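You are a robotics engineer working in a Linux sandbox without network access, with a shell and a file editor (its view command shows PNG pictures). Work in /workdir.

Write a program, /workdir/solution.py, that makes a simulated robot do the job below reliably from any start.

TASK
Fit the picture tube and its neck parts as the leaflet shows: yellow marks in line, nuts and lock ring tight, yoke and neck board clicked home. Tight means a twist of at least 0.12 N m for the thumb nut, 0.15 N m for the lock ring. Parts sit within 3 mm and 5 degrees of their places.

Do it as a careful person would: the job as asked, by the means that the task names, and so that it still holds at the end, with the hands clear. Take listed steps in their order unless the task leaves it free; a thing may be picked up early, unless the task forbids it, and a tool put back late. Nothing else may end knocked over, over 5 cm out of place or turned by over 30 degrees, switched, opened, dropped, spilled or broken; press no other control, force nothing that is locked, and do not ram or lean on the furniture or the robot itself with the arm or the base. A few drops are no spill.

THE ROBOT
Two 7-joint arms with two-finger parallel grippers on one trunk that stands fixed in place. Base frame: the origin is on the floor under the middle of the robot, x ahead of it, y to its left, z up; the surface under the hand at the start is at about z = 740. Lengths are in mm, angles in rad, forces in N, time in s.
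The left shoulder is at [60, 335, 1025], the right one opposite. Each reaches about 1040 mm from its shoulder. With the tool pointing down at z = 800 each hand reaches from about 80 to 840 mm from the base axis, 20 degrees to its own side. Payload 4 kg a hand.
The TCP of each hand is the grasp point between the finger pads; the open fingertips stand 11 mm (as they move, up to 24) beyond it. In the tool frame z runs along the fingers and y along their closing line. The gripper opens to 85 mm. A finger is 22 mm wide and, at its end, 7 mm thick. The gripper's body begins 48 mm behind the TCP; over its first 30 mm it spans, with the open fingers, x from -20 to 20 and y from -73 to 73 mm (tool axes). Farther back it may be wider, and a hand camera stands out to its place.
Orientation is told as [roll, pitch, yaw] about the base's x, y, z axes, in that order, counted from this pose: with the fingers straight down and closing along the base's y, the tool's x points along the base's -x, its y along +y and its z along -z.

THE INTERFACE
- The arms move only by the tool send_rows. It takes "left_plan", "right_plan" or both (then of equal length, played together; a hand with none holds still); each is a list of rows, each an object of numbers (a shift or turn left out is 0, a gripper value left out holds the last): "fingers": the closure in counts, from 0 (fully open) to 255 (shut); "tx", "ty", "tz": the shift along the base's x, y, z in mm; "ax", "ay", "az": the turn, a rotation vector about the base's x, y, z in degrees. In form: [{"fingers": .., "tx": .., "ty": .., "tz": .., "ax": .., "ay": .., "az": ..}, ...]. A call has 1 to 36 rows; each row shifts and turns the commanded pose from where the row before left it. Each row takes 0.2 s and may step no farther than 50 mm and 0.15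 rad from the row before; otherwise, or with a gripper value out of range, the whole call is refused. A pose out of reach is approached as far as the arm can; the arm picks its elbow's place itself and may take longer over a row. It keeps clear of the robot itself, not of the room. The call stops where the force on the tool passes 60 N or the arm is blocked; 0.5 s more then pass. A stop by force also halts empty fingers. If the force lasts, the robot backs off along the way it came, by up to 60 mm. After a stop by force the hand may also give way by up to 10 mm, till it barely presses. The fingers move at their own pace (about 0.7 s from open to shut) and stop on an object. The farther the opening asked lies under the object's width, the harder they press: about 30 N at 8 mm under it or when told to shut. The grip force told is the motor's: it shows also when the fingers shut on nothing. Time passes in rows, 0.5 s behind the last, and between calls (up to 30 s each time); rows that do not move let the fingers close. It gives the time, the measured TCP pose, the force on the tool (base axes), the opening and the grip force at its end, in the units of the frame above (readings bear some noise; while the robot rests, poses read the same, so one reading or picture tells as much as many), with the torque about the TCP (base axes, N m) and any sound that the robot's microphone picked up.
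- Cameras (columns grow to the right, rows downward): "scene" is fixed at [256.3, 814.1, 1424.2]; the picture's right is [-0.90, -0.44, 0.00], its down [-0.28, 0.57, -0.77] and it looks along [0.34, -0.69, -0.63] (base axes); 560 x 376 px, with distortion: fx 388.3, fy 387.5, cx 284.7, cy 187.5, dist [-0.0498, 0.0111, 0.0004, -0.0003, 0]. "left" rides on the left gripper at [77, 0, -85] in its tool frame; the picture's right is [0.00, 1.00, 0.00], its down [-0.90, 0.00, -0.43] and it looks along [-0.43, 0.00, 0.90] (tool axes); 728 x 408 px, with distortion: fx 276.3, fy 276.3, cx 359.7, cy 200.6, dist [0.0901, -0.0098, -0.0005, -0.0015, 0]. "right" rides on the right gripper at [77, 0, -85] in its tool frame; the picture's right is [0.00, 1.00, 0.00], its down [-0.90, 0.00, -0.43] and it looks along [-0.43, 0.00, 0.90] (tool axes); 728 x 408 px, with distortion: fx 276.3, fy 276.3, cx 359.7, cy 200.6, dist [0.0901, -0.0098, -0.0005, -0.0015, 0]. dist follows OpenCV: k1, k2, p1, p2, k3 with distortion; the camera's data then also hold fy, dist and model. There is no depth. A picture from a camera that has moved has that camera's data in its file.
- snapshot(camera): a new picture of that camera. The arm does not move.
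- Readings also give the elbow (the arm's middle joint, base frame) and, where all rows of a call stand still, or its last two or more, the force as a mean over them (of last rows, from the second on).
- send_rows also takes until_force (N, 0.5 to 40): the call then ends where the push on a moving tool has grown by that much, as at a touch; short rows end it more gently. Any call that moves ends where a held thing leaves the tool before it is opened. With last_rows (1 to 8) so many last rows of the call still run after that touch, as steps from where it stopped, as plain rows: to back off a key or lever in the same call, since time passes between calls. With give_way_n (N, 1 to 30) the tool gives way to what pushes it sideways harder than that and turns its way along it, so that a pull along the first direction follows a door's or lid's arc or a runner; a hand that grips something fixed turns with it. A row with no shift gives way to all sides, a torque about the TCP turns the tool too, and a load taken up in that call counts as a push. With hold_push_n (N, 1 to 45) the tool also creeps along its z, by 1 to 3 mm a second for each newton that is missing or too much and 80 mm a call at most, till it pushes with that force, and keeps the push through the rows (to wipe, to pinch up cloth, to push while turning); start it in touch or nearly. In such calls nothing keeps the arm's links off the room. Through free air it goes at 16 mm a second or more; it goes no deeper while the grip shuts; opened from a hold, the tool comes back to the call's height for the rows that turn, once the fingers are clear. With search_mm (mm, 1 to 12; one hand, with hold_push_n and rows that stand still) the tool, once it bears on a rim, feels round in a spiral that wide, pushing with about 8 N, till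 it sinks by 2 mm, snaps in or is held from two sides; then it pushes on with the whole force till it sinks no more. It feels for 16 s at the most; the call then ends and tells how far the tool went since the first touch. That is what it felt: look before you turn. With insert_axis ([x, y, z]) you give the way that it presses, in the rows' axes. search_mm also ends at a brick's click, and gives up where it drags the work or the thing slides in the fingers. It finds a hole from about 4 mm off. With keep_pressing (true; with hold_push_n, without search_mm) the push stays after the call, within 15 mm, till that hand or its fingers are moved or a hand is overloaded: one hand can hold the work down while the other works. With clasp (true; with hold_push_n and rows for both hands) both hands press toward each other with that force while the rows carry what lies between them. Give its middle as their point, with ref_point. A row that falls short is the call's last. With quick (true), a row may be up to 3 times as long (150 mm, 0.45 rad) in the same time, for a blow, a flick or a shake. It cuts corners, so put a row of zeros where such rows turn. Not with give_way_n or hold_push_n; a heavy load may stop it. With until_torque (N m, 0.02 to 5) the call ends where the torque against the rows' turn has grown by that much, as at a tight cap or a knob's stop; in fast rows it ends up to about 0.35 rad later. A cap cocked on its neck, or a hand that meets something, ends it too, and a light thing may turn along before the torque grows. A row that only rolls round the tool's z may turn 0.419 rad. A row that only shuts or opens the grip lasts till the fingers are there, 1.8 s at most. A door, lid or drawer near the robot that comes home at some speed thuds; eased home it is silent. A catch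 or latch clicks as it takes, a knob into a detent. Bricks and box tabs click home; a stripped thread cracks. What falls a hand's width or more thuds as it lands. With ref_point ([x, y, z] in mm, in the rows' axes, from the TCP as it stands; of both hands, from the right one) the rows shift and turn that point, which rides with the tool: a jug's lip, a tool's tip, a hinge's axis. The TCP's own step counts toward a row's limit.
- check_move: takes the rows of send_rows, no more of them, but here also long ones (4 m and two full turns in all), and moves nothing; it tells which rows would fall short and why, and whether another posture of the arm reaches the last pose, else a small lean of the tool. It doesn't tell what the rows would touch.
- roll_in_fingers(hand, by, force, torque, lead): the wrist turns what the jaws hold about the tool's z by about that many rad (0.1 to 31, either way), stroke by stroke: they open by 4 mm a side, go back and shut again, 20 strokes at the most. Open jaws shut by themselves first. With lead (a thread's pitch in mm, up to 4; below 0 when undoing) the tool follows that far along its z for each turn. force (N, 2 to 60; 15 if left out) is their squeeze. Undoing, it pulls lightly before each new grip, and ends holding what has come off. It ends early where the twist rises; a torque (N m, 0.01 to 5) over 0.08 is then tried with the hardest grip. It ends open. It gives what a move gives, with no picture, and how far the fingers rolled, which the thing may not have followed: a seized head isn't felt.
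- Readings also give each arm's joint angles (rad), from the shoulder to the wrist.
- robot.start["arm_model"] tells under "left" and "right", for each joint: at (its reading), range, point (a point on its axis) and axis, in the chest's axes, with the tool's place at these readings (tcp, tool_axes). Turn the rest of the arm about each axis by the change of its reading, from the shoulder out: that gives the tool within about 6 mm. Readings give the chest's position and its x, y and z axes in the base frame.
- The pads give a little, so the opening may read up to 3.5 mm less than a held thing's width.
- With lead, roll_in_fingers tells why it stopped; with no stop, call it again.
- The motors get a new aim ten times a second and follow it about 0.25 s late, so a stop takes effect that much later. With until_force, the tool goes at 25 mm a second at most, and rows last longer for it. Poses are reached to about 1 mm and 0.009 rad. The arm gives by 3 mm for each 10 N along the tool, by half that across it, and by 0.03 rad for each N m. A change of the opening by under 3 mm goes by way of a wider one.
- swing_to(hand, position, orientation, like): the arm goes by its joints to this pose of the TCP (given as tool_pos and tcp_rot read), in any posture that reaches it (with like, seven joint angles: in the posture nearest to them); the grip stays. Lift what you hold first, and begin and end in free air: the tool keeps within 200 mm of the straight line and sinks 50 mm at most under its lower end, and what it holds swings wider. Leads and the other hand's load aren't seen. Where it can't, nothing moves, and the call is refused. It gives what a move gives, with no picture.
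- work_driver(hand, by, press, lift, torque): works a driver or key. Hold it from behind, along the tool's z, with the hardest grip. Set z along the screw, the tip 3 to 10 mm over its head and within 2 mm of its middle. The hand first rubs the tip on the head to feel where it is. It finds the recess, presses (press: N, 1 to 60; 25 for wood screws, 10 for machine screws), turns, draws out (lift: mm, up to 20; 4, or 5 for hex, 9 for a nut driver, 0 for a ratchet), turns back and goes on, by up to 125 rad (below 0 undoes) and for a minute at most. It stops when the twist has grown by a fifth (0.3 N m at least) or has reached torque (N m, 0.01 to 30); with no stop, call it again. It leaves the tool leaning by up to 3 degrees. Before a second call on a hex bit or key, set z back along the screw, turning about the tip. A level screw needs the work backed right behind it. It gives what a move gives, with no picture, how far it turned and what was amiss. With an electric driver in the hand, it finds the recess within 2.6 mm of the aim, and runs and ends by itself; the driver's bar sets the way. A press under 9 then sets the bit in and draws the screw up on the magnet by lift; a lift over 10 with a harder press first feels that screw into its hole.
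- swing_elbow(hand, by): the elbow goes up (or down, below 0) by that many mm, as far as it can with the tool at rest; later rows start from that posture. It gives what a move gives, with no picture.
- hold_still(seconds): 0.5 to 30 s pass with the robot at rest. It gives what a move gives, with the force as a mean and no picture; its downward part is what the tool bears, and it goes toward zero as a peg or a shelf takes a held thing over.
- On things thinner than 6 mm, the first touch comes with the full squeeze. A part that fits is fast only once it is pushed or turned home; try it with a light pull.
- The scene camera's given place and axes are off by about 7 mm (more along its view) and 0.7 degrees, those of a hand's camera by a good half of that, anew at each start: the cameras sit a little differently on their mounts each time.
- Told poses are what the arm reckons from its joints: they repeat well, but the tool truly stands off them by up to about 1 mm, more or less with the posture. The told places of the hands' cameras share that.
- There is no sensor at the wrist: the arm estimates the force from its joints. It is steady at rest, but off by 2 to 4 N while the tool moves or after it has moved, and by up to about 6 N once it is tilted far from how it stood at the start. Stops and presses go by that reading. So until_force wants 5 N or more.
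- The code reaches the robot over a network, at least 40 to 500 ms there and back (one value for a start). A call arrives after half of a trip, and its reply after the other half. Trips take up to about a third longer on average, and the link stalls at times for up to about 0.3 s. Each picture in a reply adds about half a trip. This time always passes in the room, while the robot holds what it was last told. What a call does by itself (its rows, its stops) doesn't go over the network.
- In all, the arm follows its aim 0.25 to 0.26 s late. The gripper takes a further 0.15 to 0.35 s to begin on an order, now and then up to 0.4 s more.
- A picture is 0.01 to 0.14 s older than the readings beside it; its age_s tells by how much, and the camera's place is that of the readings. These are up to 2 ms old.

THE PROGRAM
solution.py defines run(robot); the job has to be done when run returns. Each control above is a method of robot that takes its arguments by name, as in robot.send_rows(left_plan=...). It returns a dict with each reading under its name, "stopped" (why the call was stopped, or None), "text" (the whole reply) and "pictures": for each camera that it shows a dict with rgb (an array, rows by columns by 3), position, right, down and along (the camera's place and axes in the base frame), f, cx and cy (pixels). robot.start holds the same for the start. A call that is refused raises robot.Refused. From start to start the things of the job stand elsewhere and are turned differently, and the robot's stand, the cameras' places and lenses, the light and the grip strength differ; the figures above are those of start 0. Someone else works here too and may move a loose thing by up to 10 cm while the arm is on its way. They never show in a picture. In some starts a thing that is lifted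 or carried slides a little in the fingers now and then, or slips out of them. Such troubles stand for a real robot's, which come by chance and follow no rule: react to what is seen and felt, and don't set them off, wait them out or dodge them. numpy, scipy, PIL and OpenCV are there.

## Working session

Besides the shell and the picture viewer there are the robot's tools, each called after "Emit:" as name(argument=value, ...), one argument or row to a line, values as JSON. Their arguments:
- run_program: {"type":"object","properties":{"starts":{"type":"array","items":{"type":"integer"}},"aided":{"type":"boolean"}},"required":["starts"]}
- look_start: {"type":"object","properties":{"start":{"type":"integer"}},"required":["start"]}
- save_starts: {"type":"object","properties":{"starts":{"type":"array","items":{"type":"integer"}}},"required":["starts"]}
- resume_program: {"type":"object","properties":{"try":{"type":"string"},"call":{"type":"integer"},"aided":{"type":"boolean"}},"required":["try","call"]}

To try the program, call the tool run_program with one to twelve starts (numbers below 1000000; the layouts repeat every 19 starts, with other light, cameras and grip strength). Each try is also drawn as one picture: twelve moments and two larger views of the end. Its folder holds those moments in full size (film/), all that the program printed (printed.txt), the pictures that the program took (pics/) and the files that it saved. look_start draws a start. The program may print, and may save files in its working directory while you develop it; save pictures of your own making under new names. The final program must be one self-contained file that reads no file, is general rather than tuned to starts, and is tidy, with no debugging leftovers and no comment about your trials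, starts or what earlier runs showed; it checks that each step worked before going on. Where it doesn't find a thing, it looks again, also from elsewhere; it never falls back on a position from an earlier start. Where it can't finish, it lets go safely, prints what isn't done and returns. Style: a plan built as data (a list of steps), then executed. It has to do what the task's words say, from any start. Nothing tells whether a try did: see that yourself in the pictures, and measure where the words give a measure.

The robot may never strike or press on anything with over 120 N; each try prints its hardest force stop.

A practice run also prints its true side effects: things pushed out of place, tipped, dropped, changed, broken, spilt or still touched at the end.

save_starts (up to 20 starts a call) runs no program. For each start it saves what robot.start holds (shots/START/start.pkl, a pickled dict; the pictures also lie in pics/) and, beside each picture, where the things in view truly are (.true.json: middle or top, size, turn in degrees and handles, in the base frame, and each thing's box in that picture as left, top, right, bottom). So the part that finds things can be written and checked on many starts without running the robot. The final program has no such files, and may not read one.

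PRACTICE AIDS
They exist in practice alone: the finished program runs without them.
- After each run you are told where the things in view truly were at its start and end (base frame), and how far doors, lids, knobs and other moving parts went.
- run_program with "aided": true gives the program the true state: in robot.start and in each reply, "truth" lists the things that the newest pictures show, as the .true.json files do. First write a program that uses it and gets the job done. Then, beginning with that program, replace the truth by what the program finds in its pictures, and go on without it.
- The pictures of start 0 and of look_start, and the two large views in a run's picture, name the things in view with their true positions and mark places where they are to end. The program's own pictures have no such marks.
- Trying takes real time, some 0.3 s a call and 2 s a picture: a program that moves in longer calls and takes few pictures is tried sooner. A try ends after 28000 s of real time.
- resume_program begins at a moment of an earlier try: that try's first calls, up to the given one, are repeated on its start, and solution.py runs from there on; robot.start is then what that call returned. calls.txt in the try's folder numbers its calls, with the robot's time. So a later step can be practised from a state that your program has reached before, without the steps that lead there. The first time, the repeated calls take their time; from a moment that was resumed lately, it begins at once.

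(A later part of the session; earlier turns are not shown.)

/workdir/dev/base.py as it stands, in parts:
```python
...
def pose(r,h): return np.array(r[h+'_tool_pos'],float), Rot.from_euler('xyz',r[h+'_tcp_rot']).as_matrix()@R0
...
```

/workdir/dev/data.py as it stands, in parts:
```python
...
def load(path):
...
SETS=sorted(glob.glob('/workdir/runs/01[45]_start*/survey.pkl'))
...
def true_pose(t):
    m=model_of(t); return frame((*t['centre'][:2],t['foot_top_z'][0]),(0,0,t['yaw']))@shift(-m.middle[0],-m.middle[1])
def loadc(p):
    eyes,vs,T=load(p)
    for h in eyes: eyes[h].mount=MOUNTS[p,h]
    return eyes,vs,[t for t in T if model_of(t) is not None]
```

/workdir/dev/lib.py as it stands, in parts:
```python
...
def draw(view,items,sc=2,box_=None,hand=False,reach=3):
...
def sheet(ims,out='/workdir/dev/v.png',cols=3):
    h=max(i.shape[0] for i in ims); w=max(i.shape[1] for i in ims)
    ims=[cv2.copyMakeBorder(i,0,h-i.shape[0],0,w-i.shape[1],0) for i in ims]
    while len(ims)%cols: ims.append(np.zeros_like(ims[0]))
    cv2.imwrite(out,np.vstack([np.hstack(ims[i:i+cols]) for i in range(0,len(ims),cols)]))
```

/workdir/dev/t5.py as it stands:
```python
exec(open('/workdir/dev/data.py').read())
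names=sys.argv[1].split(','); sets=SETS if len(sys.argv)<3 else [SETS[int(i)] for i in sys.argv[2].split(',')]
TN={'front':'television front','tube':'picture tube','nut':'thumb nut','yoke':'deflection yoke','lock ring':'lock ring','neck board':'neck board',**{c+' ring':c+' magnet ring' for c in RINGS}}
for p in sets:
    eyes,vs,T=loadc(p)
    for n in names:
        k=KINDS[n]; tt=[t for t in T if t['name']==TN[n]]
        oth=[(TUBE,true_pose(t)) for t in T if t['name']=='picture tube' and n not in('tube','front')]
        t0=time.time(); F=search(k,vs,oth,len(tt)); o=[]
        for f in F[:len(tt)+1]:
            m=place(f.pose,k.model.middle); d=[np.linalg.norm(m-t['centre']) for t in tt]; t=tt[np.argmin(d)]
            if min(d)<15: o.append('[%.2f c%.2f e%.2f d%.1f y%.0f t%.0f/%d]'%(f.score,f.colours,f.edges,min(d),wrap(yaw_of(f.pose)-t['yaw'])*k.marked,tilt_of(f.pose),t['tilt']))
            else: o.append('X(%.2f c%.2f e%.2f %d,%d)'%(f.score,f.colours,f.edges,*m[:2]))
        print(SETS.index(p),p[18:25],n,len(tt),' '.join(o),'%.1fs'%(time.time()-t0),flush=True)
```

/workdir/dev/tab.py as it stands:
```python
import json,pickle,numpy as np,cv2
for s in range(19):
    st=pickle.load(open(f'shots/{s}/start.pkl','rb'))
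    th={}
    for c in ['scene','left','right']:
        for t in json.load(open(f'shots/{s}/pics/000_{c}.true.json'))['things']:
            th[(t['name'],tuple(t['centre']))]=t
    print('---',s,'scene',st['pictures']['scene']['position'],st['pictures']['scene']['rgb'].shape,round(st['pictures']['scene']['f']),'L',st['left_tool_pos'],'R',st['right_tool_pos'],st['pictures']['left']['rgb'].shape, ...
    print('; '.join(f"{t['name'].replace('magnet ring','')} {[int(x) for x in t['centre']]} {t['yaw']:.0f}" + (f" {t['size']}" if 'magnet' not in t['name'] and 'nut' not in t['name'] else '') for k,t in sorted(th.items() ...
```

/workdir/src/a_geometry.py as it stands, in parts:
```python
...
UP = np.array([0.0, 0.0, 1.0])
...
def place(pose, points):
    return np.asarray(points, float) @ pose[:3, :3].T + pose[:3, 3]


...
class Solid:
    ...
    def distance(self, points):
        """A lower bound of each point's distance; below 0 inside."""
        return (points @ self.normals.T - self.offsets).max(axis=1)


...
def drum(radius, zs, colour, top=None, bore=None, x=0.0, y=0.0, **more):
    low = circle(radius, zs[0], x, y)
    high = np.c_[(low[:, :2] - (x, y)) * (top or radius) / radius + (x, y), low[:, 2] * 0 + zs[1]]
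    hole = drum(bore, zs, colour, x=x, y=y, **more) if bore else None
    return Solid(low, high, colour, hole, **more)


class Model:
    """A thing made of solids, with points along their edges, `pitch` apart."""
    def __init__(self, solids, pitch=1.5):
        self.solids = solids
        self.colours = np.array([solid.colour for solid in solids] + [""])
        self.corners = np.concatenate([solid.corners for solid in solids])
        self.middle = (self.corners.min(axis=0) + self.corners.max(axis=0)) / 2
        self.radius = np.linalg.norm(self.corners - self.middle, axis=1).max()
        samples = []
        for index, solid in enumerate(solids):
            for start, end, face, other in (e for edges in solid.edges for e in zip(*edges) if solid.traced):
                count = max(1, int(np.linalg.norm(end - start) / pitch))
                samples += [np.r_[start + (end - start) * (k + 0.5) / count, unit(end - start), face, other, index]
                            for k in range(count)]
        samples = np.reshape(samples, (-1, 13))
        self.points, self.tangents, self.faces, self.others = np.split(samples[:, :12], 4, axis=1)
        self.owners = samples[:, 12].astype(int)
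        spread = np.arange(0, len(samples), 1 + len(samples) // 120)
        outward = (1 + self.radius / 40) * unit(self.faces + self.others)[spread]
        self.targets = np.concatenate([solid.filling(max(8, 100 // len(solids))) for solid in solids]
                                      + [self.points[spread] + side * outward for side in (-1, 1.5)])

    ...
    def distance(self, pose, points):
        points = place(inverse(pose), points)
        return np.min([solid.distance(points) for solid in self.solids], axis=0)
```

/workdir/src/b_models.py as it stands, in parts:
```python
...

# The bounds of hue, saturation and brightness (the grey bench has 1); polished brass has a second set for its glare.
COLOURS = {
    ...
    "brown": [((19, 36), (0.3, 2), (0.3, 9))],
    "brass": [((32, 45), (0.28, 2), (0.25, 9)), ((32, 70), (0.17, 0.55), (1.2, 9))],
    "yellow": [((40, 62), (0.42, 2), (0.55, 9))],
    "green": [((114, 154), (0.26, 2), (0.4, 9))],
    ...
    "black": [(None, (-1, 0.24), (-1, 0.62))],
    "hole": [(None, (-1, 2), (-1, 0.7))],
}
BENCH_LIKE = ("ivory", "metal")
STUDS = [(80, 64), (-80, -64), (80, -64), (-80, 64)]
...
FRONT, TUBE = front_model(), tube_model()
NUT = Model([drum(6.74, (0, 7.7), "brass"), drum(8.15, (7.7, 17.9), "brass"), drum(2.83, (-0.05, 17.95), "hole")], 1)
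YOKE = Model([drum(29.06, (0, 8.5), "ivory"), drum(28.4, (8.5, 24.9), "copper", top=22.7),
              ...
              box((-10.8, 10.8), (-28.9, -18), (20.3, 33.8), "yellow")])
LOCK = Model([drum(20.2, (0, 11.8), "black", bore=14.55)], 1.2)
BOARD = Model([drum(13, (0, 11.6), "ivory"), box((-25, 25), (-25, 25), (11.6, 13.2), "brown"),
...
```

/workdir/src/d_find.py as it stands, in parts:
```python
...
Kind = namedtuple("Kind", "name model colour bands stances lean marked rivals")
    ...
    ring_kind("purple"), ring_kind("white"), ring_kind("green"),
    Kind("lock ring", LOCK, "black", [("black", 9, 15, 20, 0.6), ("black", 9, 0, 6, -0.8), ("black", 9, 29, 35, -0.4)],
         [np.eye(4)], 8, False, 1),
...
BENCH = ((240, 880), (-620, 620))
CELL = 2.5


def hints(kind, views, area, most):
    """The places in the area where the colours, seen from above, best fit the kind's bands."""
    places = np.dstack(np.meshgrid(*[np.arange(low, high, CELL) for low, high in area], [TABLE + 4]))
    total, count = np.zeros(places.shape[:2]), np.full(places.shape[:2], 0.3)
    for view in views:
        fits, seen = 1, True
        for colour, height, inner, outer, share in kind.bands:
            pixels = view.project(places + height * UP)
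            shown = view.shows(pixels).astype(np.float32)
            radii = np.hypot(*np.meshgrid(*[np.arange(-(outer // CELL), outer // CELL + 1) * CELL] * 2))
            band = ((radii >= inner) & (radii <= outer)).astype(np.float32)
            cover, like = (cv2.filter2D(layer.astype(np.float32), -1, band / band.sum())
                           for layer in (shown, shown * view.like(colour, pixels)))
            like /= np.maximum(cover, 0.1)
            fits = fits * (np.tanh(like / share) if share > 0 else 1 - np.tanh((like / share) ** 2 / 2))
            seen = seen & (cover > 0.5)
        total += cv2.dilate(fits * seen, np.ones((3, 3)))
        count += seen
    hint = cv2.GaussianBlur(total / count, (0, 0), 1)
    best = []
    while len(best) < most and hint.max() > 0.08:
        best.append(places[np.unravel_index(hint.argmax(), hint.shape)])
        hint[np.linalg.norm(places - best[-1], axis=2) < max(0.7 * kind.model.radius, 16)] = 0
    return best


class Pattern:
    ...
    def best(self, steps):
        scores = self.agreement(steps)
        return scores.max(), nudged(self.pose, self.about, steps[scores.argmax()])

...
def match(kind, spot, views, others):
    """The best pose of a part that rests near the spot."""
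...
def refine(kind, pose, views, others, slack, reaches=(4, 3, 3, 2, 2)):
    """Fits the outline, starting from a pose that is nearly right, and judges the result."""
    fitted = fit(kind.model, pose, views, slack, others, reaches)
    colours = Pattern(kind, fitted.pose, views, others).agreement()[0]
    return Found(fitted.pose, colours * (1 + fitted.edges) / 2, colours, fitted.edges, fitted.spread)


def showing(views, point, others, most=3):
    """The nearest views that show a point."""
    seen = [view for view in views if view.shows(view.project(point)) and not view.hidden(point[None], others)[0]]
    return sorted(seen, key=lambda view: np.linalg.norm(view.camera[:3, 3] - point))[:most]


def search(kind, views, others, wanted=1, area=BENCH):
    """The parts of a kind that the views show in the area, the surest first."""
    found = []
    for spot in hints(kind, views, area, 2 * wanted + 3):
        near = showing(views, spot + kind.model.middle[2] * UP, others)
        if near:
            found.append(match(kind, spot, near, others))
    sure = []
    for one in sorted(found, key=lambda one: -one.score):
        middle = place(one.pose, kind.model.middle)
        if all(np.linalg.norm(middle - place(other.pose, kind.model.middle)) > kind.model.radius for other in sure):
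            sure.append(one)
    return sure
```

View /workdir/dev/v.png

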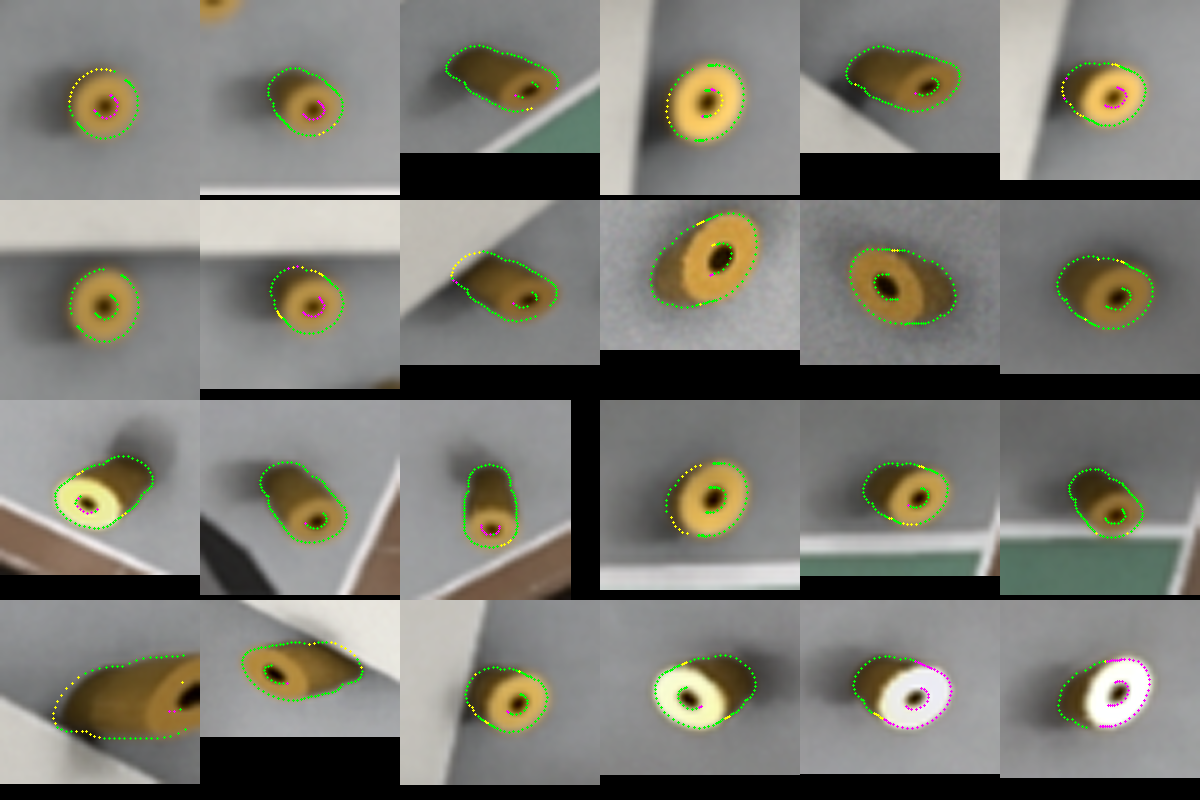

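```bash
cd /workdir && python3 - <<'E'
s=open('src/b_models.py').read()
s=s.replace('''    "brass": [((32, 45), (0.28, 2), (0.25, 9)), ((32, 70), (0.17, 0.55), (1.2, 9))],
''','''    "brass": [((32, 45), (0.28, 2), (0.2, 9)), ((32, 70), (0.17, 0.55), (1.2, 9))],
    "glare": [((32, 45), (0.28, 2), (0.2, 9)), ((32, 70), (0.17, 2), (1.2, 9)), (None, (-1, 2), (1.45, 9))],
''').replace("polished brass has a second set for its glare.","a colour may have several sets.")
s=s.replace('''NUT = Model([drum(6.74, (0, 7.7), "brass"), drum(8.15, (7.7, 17.9), "brass"), drum(2.83, (-0.05, 17.95), "hole")], 1)''',
'''NUT = Model([drum(6.74, (0, 7.7), "brass"), drum(8.15, (7.7, 17.7), "brass"), drum(8.15, (17.7, 17.9), "glare"),
             drum(2.6, (-0.05, 17.95), "hole")], 1)''')
open('src/b_models.py','w').write(s)
s=open('src/a_geometry.py').read()
s=s.replace("outward = (1 + self.radius / 40)","outward = (1.5 + self.radius / 45)")
open('src/a_geometry.py','w').write(s)
E
K="nut,front,yoke,purple ring,white ring,green ring,lock ring,neck board"
python3 dev/t5.py "$K" 0,1,2,3,4,5,6,7 > /tmp/a.txt & python3 dev/t5.py "$K" 8,9,10,11,12,13,14,15 > /tmp/b.txt; wait; cat /tmp/a.txt /tmp/b.txt | sort -k3,3 -s | sed 's/start[0-9]*\/* //; s/ [0-9.]*s$//; s/0\.\([0-9][0-9]\)/\1/g; s/ y-*0 / /g'
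```

```text
0 front 1 [77 c83 e86 d1.7 t0/0] X(23 c43 e04 432,0)
1 front 1 [82 c87 e89 d2.2 t0/0] X(00 c34 e00 674,-132)
2 front 1 [84 c88 e91 d1.4 t0/0] X(23 c44 e03 477,67)
3 front 1 [83 c86 e93 d1.0 y-1 t0/0] X(17 c33 e02 367,-89)
4 front 1 [78 c85 e83 d1.0 t0/0] X(25 c49 e04 776,-26)
5 front 1 [78 c86 e82 d0.8 t0/0] X(23 c44 e04 289,89)
6 front 1 [76 c80 e89 d2.0 t0/0] X(27 c53 e04 451,154)
7 front 1 [73 c82 e79 d2.0 t0/0] X(23 c44 e04 404,-83)
8 front 1 [74 c81 e84 d1.4 t0/0] X(22 c42 e07 590,107)
9 front 1 [85 c87 e95 d0.6 t0/0]
10 front 1 [77 c85 e83 d0.8 t0/0] X(27 c52 e04 463,-15)
11 front 1 [84 c85 e96 d0.6 t0/0] X(23 c45 e04 700,-96)
12 front 1 [85 c88 e94 d1.0 t0/0] X(26 c49 e04 577,-110)
13 front 1 [78 c84 e85 d2.6 t0/0] X(26 c51 e03 654,-25)
14 front 1 [69 c76 e82 d1.5 t0/0] X(23 c45 e03 625,-136)
15 front 1 [80 c85 e88 d1.1 t0/0] X(26 c49 e05 416,-112)
0 green ring 2 [91 c95 e92 d1.2 t1/0] [91 c97 e87 d2.4 t1/0] X(47 c74 e27 473,-280)
1 green ring 2 [95 c98 e95 d4.0 t3/0] [92 c95 e94 d1.1 t2/0] X(44 c72 e23 631,-189)
2 green ring 2 [95 c96 e98 d2.1 y-1 t3/0] [91 c96 e88 d2.0 y1 t1/0] X(44 c70 e26 472,-329)
3 green ring 2 [94 c96 e97 d0.3 y1 t2/0] [86 c94 e83 d1.4 t0/0] X(45 c73 e24 505,-181)
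4 green ring 2 [95 c95 e99 d1.5 t3/0] [90 c96 e88 d0.4 y-1 t1/0] X(45 c71 e27 423,-380)
5 green ring 2 [92 c96 e92 d1.9 y1 t4/0] [91 c98 e85 d1.4 y-1 t1/0] X(45 c71 e26 347,-224)
6 green ring 2 [94 c96 e94 d0.9 t1/0] [89 c97 e83 d2.8 t2/0] X(47 c73 e28 422,-229)
7 green ring 2 [93 c97 e93 d3.2 t2/0] [93 c95 e95 d1.7 t1/0] X(46 c73 e27 556,-282)
8 green ring 2 [86 c94 e83 d2.7 t3/0] [81 c93 e73 d1.1 t3/0] X(45 c73 e22 448,-323)
9 green ring 2 [96 c98 e97 d0.1 t3/0] [91 c96 e88 d0.5 t1/0] X(47 c75 e25 423,-379)
10 green ring 2 [89 c94 e89 d1.7 t5/0] [88 c95 e84 d2.8 y-1 t2/0] X(45 c71 e26 499,-325)
11 green ring 2 [94 c96 e95 d0.9 t1/0] [93 c99 e89 d1.1 t1/0] X(45 c73 e24 510,-228)
12 green ring 2 [93 c97 e93 d1.7 t3/0] [91 c97 e88 d0.7 y-1 t1/0] X(46 c73 e25 430,-288)
13 green ring 2 [92 c94 e95 d2.0 y1 t0/0] [91 c95 e93 d2.9 t3/0] X(47 c73 e29 373,-329)
14 green ring 2 [94 c98 e92 d2.3 y-1 t3/0] [93 c95 e97 d0.8 y-1 t1/0] X(48 c74 e30 374,-279)
15 green ring 2 [96 c97 e98 d2.0 y1 t1/0] [90 c97 e86 d1.1 y-1 t2/0] X(47 c74 e27 458,-179)
0 lock ring 1 [91 c94 e95 d1.8 t1/0] X(49 c78 e27 794,-51)
1 lock ring 1 X(52 c73 e41 641,-384) X(49 c72 e37 853,517)
2 lock ring 1 [87 c89 e96 d4.9 t2/0] X(57 c75 e51 707,-383)
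3 lock ring 1 [82 c88 e86 d0.5 t1/0] X(59 c79 e50 802,-79)
4 lock ring 1 X(64 c79 e62 538,-469) [63 c83 e53 d10.4 t9/0]
5 lock ring 1 [78 c85 e85 d1.9 t2/0] X(57 c75 e53 534,-268)
6 lock ring 1 [79 c86 e84 d1.0 t3/0] X(55 c72 e54 717,-611)
7 lock ring 1 [68 c86 e58 d6.8 t1/0] X(48 c71 e36 689,-355)
8 lock ring 1 X(54 c76 e42 841,96) X(50 c75 e35 854,-43)
9 lock ring 1 [80 c84 e92 d0.8 t3/0] X(54 c74 e47 642,-466)
10 lock ring 1 X(56 c75 e50 707,-385) X(48 c73 e32 790,526)
11 lock ring 1 X(44 c70 e27 807,-104) X(44 c67 e33 600,-213)
12 lock ring 1 X(55 c72 e51 789,-66) X(51 c73 e39 621,-211)
13 lock ring 1 X(48 c72 e33 808,-80) X(44 c68 e29 688,-160)
14 lock ring 1 [65 c84 e54 d2.2 t19/0] X(58 c80 e44 641,-294)
15 lock ring 1 [65 c86 e50 d7.2 t2/0] X(44 c67 e32 773,-84)
0 neck board 1 [91 c94 e95 d1.2 t1/0] X(45 c69 e29 587,-372)
1 neck board 1 [91 c95 e91 d1.4 t1/0] X(39 c61 e28 620,-389)
2 neck board 1 [94 c95 e97 d1.4 t1/0] X(38 c65 e18 747,-47)
3 neck board 1 [82 c88 e86 d1.1 t2/0] X(41 c66 e24 853,167)
4 neck board 1 [87 c92 e89 d1.3 y-1 t2/0] X(37 c65 e13 569,-447)
5 neck board 1 [89 c93 e93 d4.3 y1 t1/0] X(46 c65 e42 697,-608)
6 neck board 1 [83 c95 e75 d3.1 t27/27] X(37 c64 e16 790,-609)
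7 neck board 1 [88 c93 e89 d2.8 y-3 t29/28] X(43 c68 e25 596,-456)
8 neck board 1 [84 c91 e84 d0.8 y1 t1/0] X(40 c66 e20 861,207)
9 neck board 1 [91 c94 e93 d0.7 t0/0] X(40 c67 e20 606,-441)
10 neck board 1 [88 c93 e90 d2.4 t1/0] X(40 c65 e22 698,-384)
11 neck board 1 [93 c95 e96 d1.3 t1/0] X(48 c73 e30 519,-463)
12 neck board 1 [93 c95 e96 d2.4 t3/0] X(37 c67 e11 604,-177)
13 neck board 1 [86 c93 e84 d1.8 y1 t2/0] X(41 c71 e15 463,-404)
14 neck board 1 [81 c89 e82 d0.5 t1/0] X(43 c68 e26 412,-369)
15 neck board 1 [91 c95 e92 d2.1 y1 t1/0] X(31 c56 e12 279,139)
0 nut 4 [91 c91 e99 d1.5 t1/0] [88 c92 e92 d2.3 t1/0] [88 c93 e90 d1.7 t1/0] [86 c89 e93 d1.2 t0/0] X(65 c81 e61 714,-618)
1 nut 4 [93 c93 e99 d1.1 t1/0] [92 c93 e98 d1.2 t0/0] [90 c92 e97 d1.9 t1/0] [89 c91 e96 d1.0 t0/0] X(41 c62 e32 812,-19)
2 nut 4 [98 c98 e1.00 d1.4 t1/0] [90 c91 e98 d1.6 t2/0] [88 c90 e95 d2.0 t0/0] [78 c83 e89 d2.0 t89/90] X(45 c66 e37 685,-371)
3 nut 4 [96 c97 e99 d2.3 t0/0] [94 c97 e95 d1.6 t1/0] [94 c95 e97 d1.8 t0/0] [91 c92 e98 d1.1 t1/0] X(53 c65 e63 446,-417)
4 nut 4 [90 c93 e95 d2.0 t1/0] [84 c89 e89 d2.9 t1/0] [84 c90 e86 d1.7 t90/90] [82 c86 e92 d2.5 t1/0] X(44 c73 e21 703,-24)
5 nut 4 [95 c95 e99 d1.8 t1/0] [79 c85 e87 d1.5 t1/0] [78 c85 e84 d1.8 t1/0] [77 c85 e83 d1.4 t0/0] X(52 c80 e31 598,-623)
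6 nut 4 [94 c94 e99 d1.6 t0/0] [91 c92 e98 d0.6 t1/0] [87 c93 e89 d1.7 t1/0] [79 c90 e76 d1.7 t0/0] X(46 c68 e36 701,-618)
7 nut 4 [96 c97 e98 d1.6 t1/0] [95 c96 e99 d1.5 t1/0] [92 c92 e1.00 d2.5 t0/0] [89 c91 e97 d1.6 t1/0] X(57 c74 e54 619,-458)
8 nut 4 [95 c96 e96 d1.9 t1/0] [86 c92 e88 d1.7 t1/0] [86 c93 e86 d0.8 t1/0] [76 c82 e86 d2.0 t1/0] X(42 c67 e25 835,-51)
9 nut 4 [93 c96 e94 d2.7 t1/0] [93 c94 e99 d1.8 t1/0] [92 c93 e98 d1.2 t1/0] [90 c91 e99 d0.9 t1/0] X(43 c68 e25 547,-201)
10 nut 4 [81 c89 e82 d2.5 t1/0] [79 c87 e83 d1.7 t1/0] [77 c86 e80 d1.5 t91/90] [74 c85 e76 d1.3 t1/0] X(41 c65 e26 684,-372)
11 nut 4 [95 c95 e1.00 d0.4 t1/0] [93 c94 e99 d0.8 t1/0] [93 c93 e99 d1.1 t1/0] [92 c92 e99 d1.0 t0/0] X(41 c67 e22 794,-94)
12 nut 4 [97 c97 e99 d1.4 t0/0] [96 c98 e96 d0.8 t1/0] [94 c95 e98 d2.0 t1/0] [81 c86 e89 d1.1 t90/90] X(41 c63 e30 814,-212)
13 nut 4 [92 c93 e98 d2.0 t1/0] [78 c91 e72 d4.8 t1/0] [78 c91 e72 d1.8 t1/0] [72 c85 e71 d2.3 t1/0] X(49 c69 e41 445,-422)
14 nut 4 [92 c92 e1.00 d2.1 t0/0] [88 c88 e99 d1.7 t0/0] [84 c86 e96 d0.7 t1/0] [81 c84 e91 d1.7 t0/0] X(55 c74 e48 737,-620)
15 nut 4 [91 c91 e99 d2.3 t1/0] [82 c84 e95 d1.7 t1/0] [82 c87 e90 d4.0 t1/0] [82 c90 e83 d3.6 t1/0] X(46 c67 e36 583,-289)
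0 purple ring 2 [91 c96 e90 d2.0 t3/0] [88 c96 e84 d0.4 t4/0] X(45 c73 e23 531,-131)
1 purple ring 2 [93 c96 e94 d3.5 y1 t1/0] [91 c96 e90 d1.5 y-1 t3/0] X(46 c73 e26 582,-182)
2 purple ring 2 [93 c96 e93 d1.0 t3/0] [89 c96 e85 d1.8 y1 t0/0] X(44 c72 e24 558,-185)
3 purple ring 2 [86 c91 e89 d1.2 t2/0] [85 c93 e81 d1.2 y1 t0/0] X(45 c72 e27 508,-329)
4 purple ring 2 [93 c96 e94 d1.9 t2/0] [87 c94 e85 d0.5 y-1 t1/0] X(46 c73 e25 508,-237)
5 purple ring 2 [89 c94 e88 d1.1 t4/0] [86 c96 e80 d2.1 y-1 t2/0] X(45 c72 e25 431,-223)
6 purple ring 2 [86 c95 e79 d0.5 t3/0] [85 c95 e78 d0.9 t1/0] X(44 c71 e25 557,-229)
7 purple ring 2 [84 c96 e75 d1.0 t1/0] [82 c94 e76 d1.6 t4/0] X(47 c73 e29 532,-422)
8 purple ring 2 [81 c91 e77 d1.6 t1/0] [80 c91 e77 d0.2 y-1 t1/0] X(45 c73 e24 531,-323)
9 purple ring 2 [92 c95 e93 d0.7 t1/0] [91 c95 e92 d0.4 t1/0] X(46 c73 e27 532,-374)
10 purple ring 2 [91 c94 e93 d2.1 t4/0] [85 c93 e83 d1.2 y1 t3/0] X(45 c72 e25 608,-331)
11 purple ring 2 [94 c97 e95 d1.0 t0/0] [90 c96 e88 d1.4 t1/0] X(45 c73 e25 461,-233)
12 purple ring 2 [90 c94 e92 d1.1 t1/0] [88 c96 e84 d1.1 t2/0] X(46 c74 e25 458,-429)
13 purple ring 2 [87 c91 e90 d1.8 t2/0] [85 c93 e84 d2.7 y1 t1/0] X(47 c73 e29 514,-327)
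14 purple ring 2 [89 c95 e87 d0.6 t0/0] [89 c96 e85 d1.4 y-1 t2/0] X(46 c73 e26 481,-274)
15 purple ring 2 [90 c93 e94 d2.8 t1/0] [85 c93 e82 d1.3 t2/0] X(45 c71 e26 432,-325)
0 white ring 2 [91 c98 e84 d2.6 t3/0] [90 c98 e85 d1.6 y-1 t4/0] X(44 c71 e25 878,-378)
1 white ring 2 [92 c96 e91 d1.3 t0/0] [82 c95 e73 d3.1 t3/0] X(48 c71 e35 467,-454)
2 white ring 2 [92 c96 e91 d1.8 t2/0] [91 c97 e87 d2.4 t1/0] X(48 c71 e34 736,-428)
3 white ring 2 [89 c95 e89 d0.9 y-1 t2/0] [87 c96 e80 d1.5 y-1 t2/0] X(44 c71 e24 770,-418)
4 white ring 2 [95 c98 e93 d2.0 y1 t3/0] [87 c97 e80 d0.4 y-1 t2/0] X(45 c71 e26 829,-477)
5 white ring 2 [87 c96 e81 d2.8 t2/0] [85 c96 e78 d3.2 t2/0] X(45 c71 e27 527,-328)
6 white ring 2 [83 c95 e75 d0.3 y-2 t3/0] [83 c95 e75 d2.1 t1/0] X(48 c72 e32 797,-327)
7 white ring 2 [93 c98 e88 d2.2 y-1 t4/0] [90 c97 e84 d3.1 y-1 t1/0] X(41 c69 e20 701,484)
8 white ring 2 [85 c95 e79 d3.9 t1/0] [85 c97 e75 d0.8 t3/0] X(42 c70 e20 694,573)
9 white ring 2 [97 c98 e96 d0.7 t1/0] [95 c97 e97 d0.7 t1/0] X(46 c72 e29 787,-471)
10 white ring 2 [91 c97 e88 d2.8 t4/0] [85 c96 e76 d1.4 y-1 t2/0] X(46 c71 e29 872,-428)
11 white ring 2 [92 c98 e88 d0.3 y-1 t3/0] [90 c98 e84 d1.2 y-1 t4/0] X(50 c72 e38 743,-479)
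12 white ring 2 [91 c97 e88 d1.8 y-1 t2/0] [88 c98 e79 d1.6 y1 t2/0] X(44 c73 e21 405,-426)
13 white ring 2 [90 c95 e90 d1.5 t2/0] [86 c96 e81 d2.1 t0/0] X(43 c69 e25 649,582)
14 white ring 2 [89 c98 e81 d2.1 t1/0] [87 c97 e78 d2.2 y-1 t4/0] X(45 c72 e24 455,-275)
15 white ring 2 [89 c94 e89 d2.4 t0/0] [87 c98 e77 d0.9 y-1 t1/0] X(48 c74 e30 377,-328)
0 yoke 1 [89 c94 e89 d0.8 t0/0] X(20 c39 e01 478,157)
1 yoke 1 [86 c90 e90 d1.6 y1 t1/0] X(27 c49 e11 546,-45)
2 yoke 1 [76 c85 e80 d5.1 y1 t1/0] X(28 c48 e16 785,-50)
3 yoke 1 [84 c90 e87 d2.5 y-1 t9/9] X(29 c51 e15 818,-95)
4 yoke 1 [80 c85 e88 d2.4 t0/0] X(28 c49 e12 889,-131)
5 yoke 1 [84 c89 e88 d0.8 t9/10] X(26 c50 e03 587,106)
6 yoke 1 [90 c95 e90 d4.4 y1 t0/0] X(00 c36 e00 763,-332)
7 yoke 1 [71 c85 e67 d2.3 t1/0] X(27 c44 e20 824,-230)
8 yoke 1 [83 c87 e92 d1.8 y1 t0/0] X(28 c47 e17 855,-125)
9 yoke 1 [75 c84 e80 d1.0 t0/0] X(28 c53 e04 712,-150)
10 yoke 1 [80 c88 e83 d1.9 y2 t0/0] X(27 c49 e12 777,-62)
11 yoke 1 [92 c93 e97 d0.9 t0/0] X(29 c52 e09 845,-93)
12 yoke 1 [89 c93 e90 d0.8 t1/0] X(25 c44 e15 574,-465)
13 yoke 1 [76 c89 e72 d1.3 t9/9] X(26 c49 e09 818,-85)
14 yoke 1 [83 c88 e89 d0.3 y-1 t0/0] X(26 c47 e12 870,-47)
15 yoke 1 [81 c86 e89 d3.6 y-16 t0/0] X(28 c52 e08 599,-285)
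```

```bash
cd /workdir && cat > dev/t6.py <<'E'
exec(open('/workdir/dev/data.py').read())
ims=[]
for i in (1,4,7,8,10,11,12,13,14,15):
    eyes,vs,T=loadc(SETS[i]); oth=[(TUBE,true_pose(t)) for t in T if t['name']=='picture tube']
    for t in [t for t in T if t['name']=='lock ring']:
        P=true_pose(t); V=showing(vs,np.array(t['centre']),oth,3); f=refine(KINDS['lock ring'],P,V,oth,(3,3,2,3,3,1)); H=hints(KINDS['lock ring'],vs,BENCH,30)
        print(i,t['centre'],'%.2f %.2f %.2f'%(f.score,f.colours,f.edges),f.pose[:3,3]-P[:3,3],[k for k,h in enumerate(H) if np.hypot(*(h-P[:3,3])[:2])<15])
        for v in (V+V+V)[:3]: ims.append(draw(v,[(LOCK,f.pose)],sc=200))
sheet(ims,cols=6)
E
python3 dev/t6.py
```

```text
1 [735.0, -357.0, 751.0] 0.78 0.88 0.78 [2.13 1.02 4.17] []
4 [400.0, -182.0, 746.0] 0.61 0.72 0.68 [ 0.16 -0.19 -0.7 ] [0]
7 [436.0, -508.0, 746.0] 0.69 0.80 0.74 [1.67 2.35 0.06] [13]
8 [741.0, 71.0, 746.0] 0.77 0.87 0.76 [ 0.2   0.36 -1.16] [11]
10 [819.0, -166.0, 746.0] 0.67 0.82 0.64 [ 1.26 -2.09 -0.63] []
11 [708.0, -77.0, 746.0] 0.67 0.76 0.75 [ 0.11  0.2  -0.27] []
12 [467.0, -482.0, 746.0] 0.76 0.83 0.81 [0.85 1.1  0.21] []
13 [563.0, -378.0, 746.0] 0.81 0.86 0.88 [ 1.47  1.04 -0.3 ] [6]
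14 [715.0, -124.0, 746.0] 0.78 0.84 0.86 [-0.13 -0.92 -0.92] [1]
15 [324.0, -99.0, 746.0] 0.51 0.66 0.54 [ 0.76 -0.16 -1.14] [0]
```

View /workdir/dev/v.png

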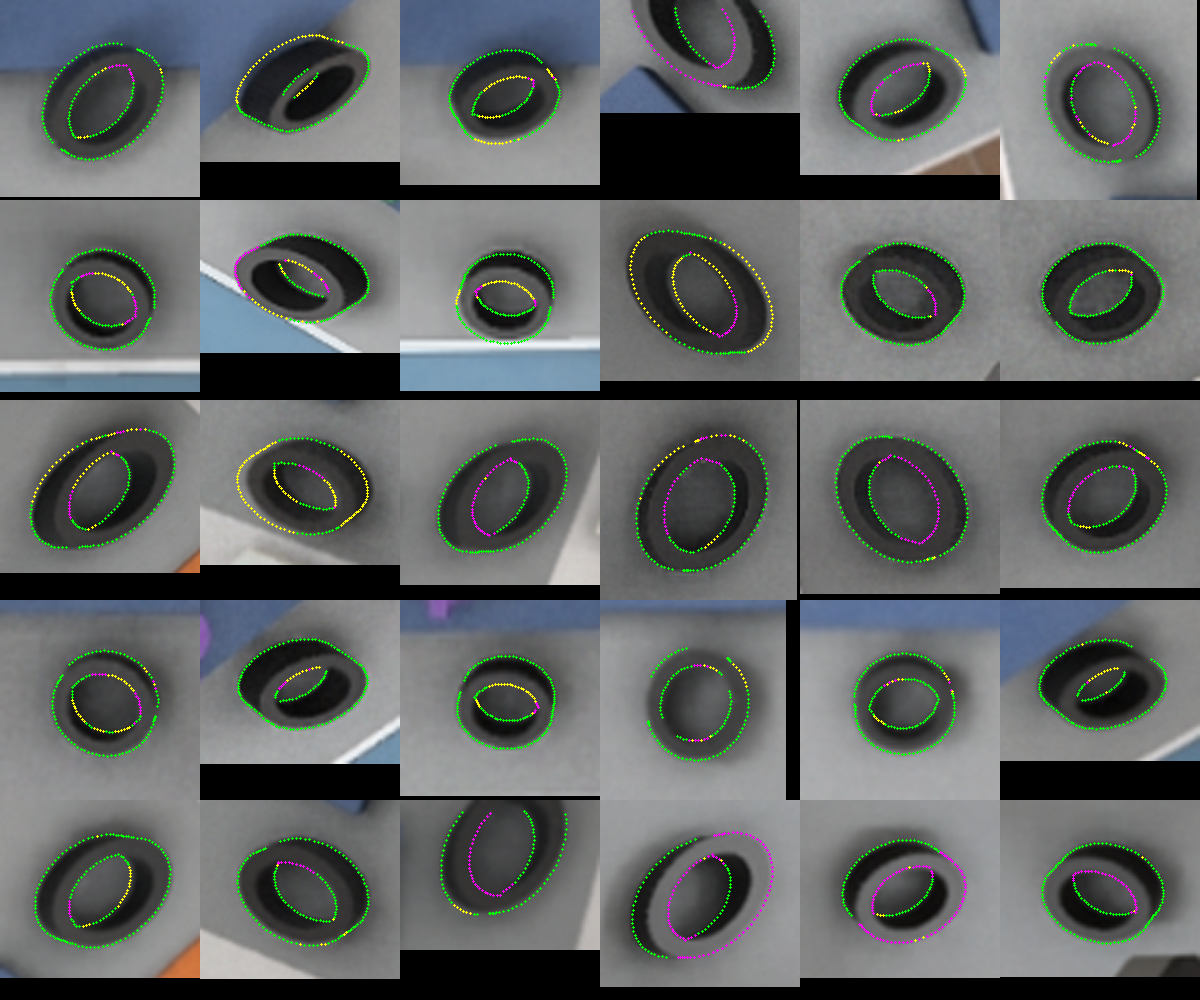

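```bash
cd /workdir && python3 - <<'E'
s=open('src/b_models.py').read()
s=s.replace('''    "hole": [''','''    "pitch": [(None, (-1, 0.3), (-1, 0.4))],
    "dull": [(None, (-1, 0.2), (0.15, 1.05))],
    "hole": [''').replace('BENCH_LIKE = ("ivory", "metal")','BENCH_LIKE = ("ivory", "metal", "dull")')
s=s.replace('''LOCK = Model([drum(20.2, (0, 11.8), "black", bore=14.55)], 1.2)''','''LOCK = Model([drum(20.2, (0, 11.6), "pitch", bore=14.55), drum(20.2, (11.6, 11.8), "dull", bore=14.55)], 1.2)''')
open('src/b_models.py','w').write(s)
s=open('src/d_find.py').read()
s=s.replace('''Kind("lock ring", LOCK, "black", [("black", 9, 15, 20, 0.6), ("black", 9, 0, 6, -0.8), ("black", 9, 29, 35, -0.4)],''',
'''Kind("lock ring", LOCK, "pitch", [("black", 6, 12, 21, 0.7), ("pitch", 6, 10, 22, 0.2), ("black", 6, 30, 36, -0.3)],''')
s=s.replace('''def hints(kind, views, area, most):
    """The places in the area where the colours, seen from above, best fit the kind's bands."""''','''def hints(kind, views, area):
    """Yields the places in the area where the colours, seen from above, fit the kind's bands, the best first."""''')
s=s.replace('''    best = []
    while len(best) < most and hint.max() > 0.08:
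        best.append(places[np.unravel_index(hint.argmax(), hint.shape)])
        hint[np.linalg.norm(places - best[-1], axis=2) < max(0.7 * kind.model.radius, 16)] = 0
    return best
''','''    while hint.max() > 0.06:
        spot = places[np.unravel_index(hint.argmax(), hint.shape)]
        hint[np.linalg.norm(places - spot, axis=2) < max(0.7 * kind.model.radius, 16)] = 0
        yield spot
''')
a=s.index('def search(')
s=s[:a]+'''def search(kind, views, others, wanted=1, area=BENCH):
    """The parts of a kind that the views show in the area, the surest first."""
    found = []
    free = (spot for spot in hints(kind, views, area) if all(model.distance(pose, [spot + 6 * UP]) > 0 for model, pose in others))
    for spot in itertools.islice(free, 2 * wanted + 8):
        one = match(kind, spot, showing(views, spot + kind.model.middle[2] * UP, others), others)
        middle = place(one.pose, kind.model.middle)
        twins = [other for other in found if np.linalg.norm(middle - place(other.pose, kind.model.middle)) < kind.model.radius]
        if all(one.score > twin.score for twin in twins):
            found = [other for other in found if not any(other is twin for twin in twins)] + [one]
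        if sum(one.score > SURE for one in found) >= wanted:
            break
    return sorted(found, key=lambda one: -one.score)
'''
s=s.replace("CELL = 2.5\n","CELL = 2.5\nLIKELY, SURE = 0.55, 0.72\n")
open('src/d_find.py','w').write(s)
E
K="lock ring"
python3 dev/t5.py "$K" 0,1,2,3,4,5,6,7 > /tmp/a.txt & python3 dev/t5.py "$K" 8,9,10,11,12,13,14,15 > /tmp/b.txt; wait; cat /tmp/a.txt /tmp/b.txt | sort -k3,3 -s | sed 's/start[0-9]*\/* //;  s/0\.\([0-9][0-9]\)/\1/g; s/ y-*0 / /g'
```

```text
0 lock ring 1 [89 c91 e96 d1.9 t2/0] 1.4s
1 lock ring 1 [89 c92 e93 d1.7 t17/15] 1.5s
2 lock ring 1 [97 c98 e97 d4.6 t1/0] 1.4s
3 lock ring 1 [92 c95 e93 d0.6 t1/0] 1.6s
4 lock ring 1 [86 c92 e86 d1.4 t1/0] 1.5s
5 lock ring 1 [89 c96 e86 d2.4 t1/0] 1.5s
6 lock ring 1 [89 c92 e92 d1.1 t2/0] 1.4s
7 lock ring 1 [90 c93 e93 d2.2 t1/0] 1.5s
8 lock ring 1 [89 c97 e83 d3.3 t1/0] 1.6s
9 lock ring 1 [92 c95 e94 d0.9 t2/0] 1.6s
10 lock ring 1 [79 c93 e68 d2.7 t5/0] 1.3s
11 lock ring 1 [91 c95 e91 d0.6 t1/0] 1.6s
12 lock ring 1 [92 c95 e93 d1.4 t1/0] 1.6s
13 lock ring 1 [88 c92 e91 d1.9 t2/0] 1.5s
14 lock ring 1 [93 c97 e93 d2.3 t1/0] 1.5s
15 lock ring 1 [90 c92 e96 d1.7 t1/0] 1.5s
```

```bash
cd /workdir && cat exp/e5.py exp/e6.py && ls runs/013_start4 runs/010_start4 && tail -n 12 runs/013_start4/printed.txt | cut -c1-330; python3 - <<'E'
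import pickle
s=pickle.load(open('shots/0/start.pkl','rb')); print(s['arm_model']['left']['range']); print([k for k in s])
E
python3 dev/tab.py | grep -A1 -E '^--- (1|15) ' | cut -c1-1100
```

```text
def run(robot):
    L,R=hands(robot)
    F=frame((520,55,746),(0,0,-89))
    rings=[(387,-216,83),(451,-312,-97),(326,-220,95),(392,-315,-85),(445,-213,107),(333,-319,-73)]
    for k,(x,y,a) in enumerate(rings):
        P=frame((x,y,756),(0,0,a))@shift(-4.45); Q=F@shift(z=116.1+4*k)@spin(20+60*k)
        best=None
        for s in list(range(-40,41,10))+list(range(140,221,10)):
            G=shift(0,0,tip(42))@spin(s)@DOWN
            c=max(abs(R.heading(P@G)-180),abs(R.heading(Q@G)-180))
            if best is None or c<best[0]: best=(c,G,s)
        G=best[1]; top=lambda A:shift(z=970-A[2,3])@A
        R.move(top(P@G),shift(z=40)@P@G,fingers=counts(60)); snap(R,'ring%d_above'%k); R.move(P@G); fingers(R,counts(34)); rep(R,'shut %d %d'%(k,best[2]))
        R.move(top(P@G),top(Q@G)); show(near(snap(R,'ring%d_over'%k),'ring',(520,55))[-1:],'ring')
        settle(R,shift(z=903-Q[2,3])@Q@G); rep(R,'low'); snap(R,'ring%d_low'%k)
        R.move(shift(z=-3)@Q@G,step=4,until_force=6); rep(R,'down')
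        if R.pose[2,3]>(Q@G)[2,3]+6:
            still(R,3,hold_push_n=8,search_mm=3); rep(R,'search')
        fingers(R,counts(56)); R.move(top(R.pose)); show(near(snap(R,'ring%d_done'%k),'ring',(520,55)),'ring')
    P=frame((652,-46,740)); Q=F@shift(z=140.1); G=shift(0,0,3+tip(40))@spin(-150)@DOWN
    R.move(top(P@G),shift(z=40)@P@G,fingers=counts(60)); snap(R,'lock_above'); R.move(P@G); fingers(R,255); rep(R,'shut')
    Q=shift(*Q[:3,3]); R.move(top(P@G),top(Q@G)); show(snap(R,'lock_over'),'lock')
    settle(R,shift(z=903-Q[2,3])@Q@G); rep(R,'low'); snap(R,'lock_low')
    R.move(shift(z=-3)@Q@G,step=2,until_force=6); rep(R,'down'); show(snap(R,'lock_down'),'lock')
def run(robot):
    L,R=hands(robot)
    op={'fingers':counts(48)}; sh={'fingers':counts(33)}
    twist(R,150,pre=[op]); rep(R,'back')
    for k in range(5):
        y0=R.heading(R.pose)
        twist(R,-280,per=20,pitch=1.5,pre=[sh],until_torque=0.25); rep(R,'turn %.0f'%(R.heading(R.pose)-y0)); st=R.reply['stopped']
        show(robot.snapshot(camera='right')['truth'],'lock','front','yoke')
        if st: break
        twist(R,280,pre=[op]); rep(R,'back')
    still(R,3); rep(R,'still')
    for k in range(6):
        twist(R,-5); rep(R,'more'); 
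    show(robot.snapshot(camera='right')['truth'],'lock','front','yoke','magnet')
    fingers(R,counts(48)); rep(R,'open')
    R.call('roll_in_fingers',hand='right',by=1.0,force=15,torque=0.2,lead=1.5); rep(R,'roll')
    show(robot.snapshot(camera='right')['truth'],'lock','front','yoke','magnet')
runs/010_start4:
calls.txt
film
film.png
nut_roll0.pkl
nut_roll1.pkl
pics
printed.txt
solution.py

runs/013_start4:
calls.txt
film
film.png
pics
printed.txt
solution.py
   TRUTH {'name': 'lock ring', 'centre': [520.0, 55.0, 892.0], 'yaw': 10.0, 'tilt': 0, 'foot_top_z': [886.0, 898.0]}
open t 255.3 [518.4  54.  909.9] [-0.17 -0.11 74.43] F [ 1.07 -0.27  0.2 ] T [0.24, -0.02, -0.15] gap 48.0 0.0 stop None ["right joints allow a turn about the tool's z of: [1.047, -5.934]"]
roll t 268.3 [519.5  54.2 910.3] [-0.29 -0.23 74.2 ] F [ 0.62 -0.63 -0.16] T [0.13, 0.05, -0.07] gap 58.9 0.1 stop the twist at the wrist rose to the torque asked for ['fingers rolled: 0.0', 'strokes: 2', 'stopped: the twist at the wrist rose to the torque asked for']
   TRUTH {'name': 'television front', 'centre': [520.0, 30.0, 760.0], 'yaw': -89.0, 'tilt': 0, 'foot_top_z': [740.0, 779.0]}
   TRUTH {'name': 'purple magnet ring', 'centre': [521.0, 51.0, 864.0], 'yaw': -66.0, 'tilt': 0, 'foot_top_z': [862.0, 866.0]}
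   TRUTH {'name': 'purple magnet ring', 'centre': [524.0, 54.0, 868.0], 'yaw': -8.0, 'tilt': 0, 'foot_top_z': [866.0, 870.0]}
   TRUTH {'name': 'white magnet ring', 'centre': [523.0, 58.0, 872.0], 'yaw': 53.0, 'tilt': 0, 'foot_top_z': [870.0, 874.0]}
   TRUTH {'name': 'white magnet ring', 'centre': [518.0, 59.0, 876.0], 'yaw': 113.0, 'tilt': 0, 'foot_top_z': [874.0, 878.0]}
   TRUTH {'name': 'green magnet ring', 'centre': [517.0, 51.0, 884.0], 'yaw': -126.0, 'tilt': 0, 'foot_top_z': [882.0, 886.0]}
   TRUTH {'name': 'green magnet ring', 'centre': [515.0, 55.0, 880.0], 'yaw': 173.0, 'tilt': 0, 'foot_top_z': [878.0, 882.0]}
   TRUTH {'name': 'deflection yoke', 'centre': [520.0, 55.0, 863.0], 'yaw': -87.0, 'tilt': 0, 'foot_top_z': [826.0, 900.0]}
   TRUTH {'name': 'lock ring', 'centre': [520.0, 55.0, 892.0], 'yaw': 11.0, 'tilt': 0, 'foot_top_z': [886.0, 898.0]}
[[-3.05433, 3.05433], [-2.19911, 2.19911], [-3.05433, 3.05433], [0.03491, 2.53073], [-3.05433, 3.05433], [-2.04204, 2.04204], [-3.05433, 3.05433]]
['stopped', 'text', 'time', 'left_tool_pos', 'left_tcp_rot', 'left_force', 'left_wrist_torque', 'left_finger_gap', 'left_grip_force', 'left_joint angles', 'left_elbow', 'right_tool_pos', 'right_tcp_rot', 'right_force', 'right_wrist_torque', 'right_finger_gap', 'right_grip_force', 'right_joint angles', 'right_elbow', 'chest position', 'chest axes', 'pictures', 'arm_model']
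--- 1 scene [ 466.4   64.4 1854.7] (376, 560, 3) 410 L [533.8, 104.1, 985.3] R [514.4, -358.9, 1026.7] (408, 728, 3) 276.3 [-0.2, -0.1, 1024.8]
deflection yoke [639, -385, 777] -18 [58.0, 58.0, 74.0]; green  [531, -304, 758] -76; green  [649, -206, 758] 104; lock ring [735, -357, 751] 105 [40.0, 40.0, 12.0]; neck board [551, -40, 754] 174 [50.0, 50.0, 28.0]; picture tube [740, 337, 846] 45 [178.0, 146.0, 185.0]; purple  [591, -206, 758] 80; purple  [649, -304, 758] -100; ring board [660, -255, 749] -90 [180.0, 330.0, 19.0]; television front [748, 35, 760] 68 [250.0, 164.0, 39.0]; thumb nut [506, 173, 749] -63; thumb nut [516, 14, 749] 32; thumb nut [542, 59, 749] -58; thumb nut [593, 118, 749] 163; white  [530, -206, 758] 92; white  [590, -304, 758] -88
--
--- 15 scene [ 285.8  793.1 1475.6] (376, 560, 3) 391 L [517.1, 166.8, 1007.5] R [510.8, -187.7, 1046.9] (408, 728, 3) 276.3 [-0.1, -0.1, 1024.8]
deflection yoke [805, -44, 777] -115 [58.0, 58.0, 74.0]; green  [479, -263, 758] -76; green  [597, -164, 758] 104; lock ring [717, -130, 754] -18 [40.0, 40.0, 12.0]; neck board [519, -63, 754] 165 [50.0, 50.0, 28.0]; picture tube [651, 340, 846] -84 [178.0, 146.0, 185.0]; purple  [539, -164, 758] 80; purple  [597, -263, 758] -100; ring board [608, -214, 749] -90 [180.0, 330.0, 19.0]; television front [650, 60, 760] -90 [250.0, 164.0, 39.0]; thumb nut [510, 194, 749] -90; thumb nut [535, 471, 749] -25; thumb nut [549, 380, 757] 115; thumb nut [791, 105, 749] 50; white  [478, -164, 758] 92; white  [538, -263, 758] -88
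```

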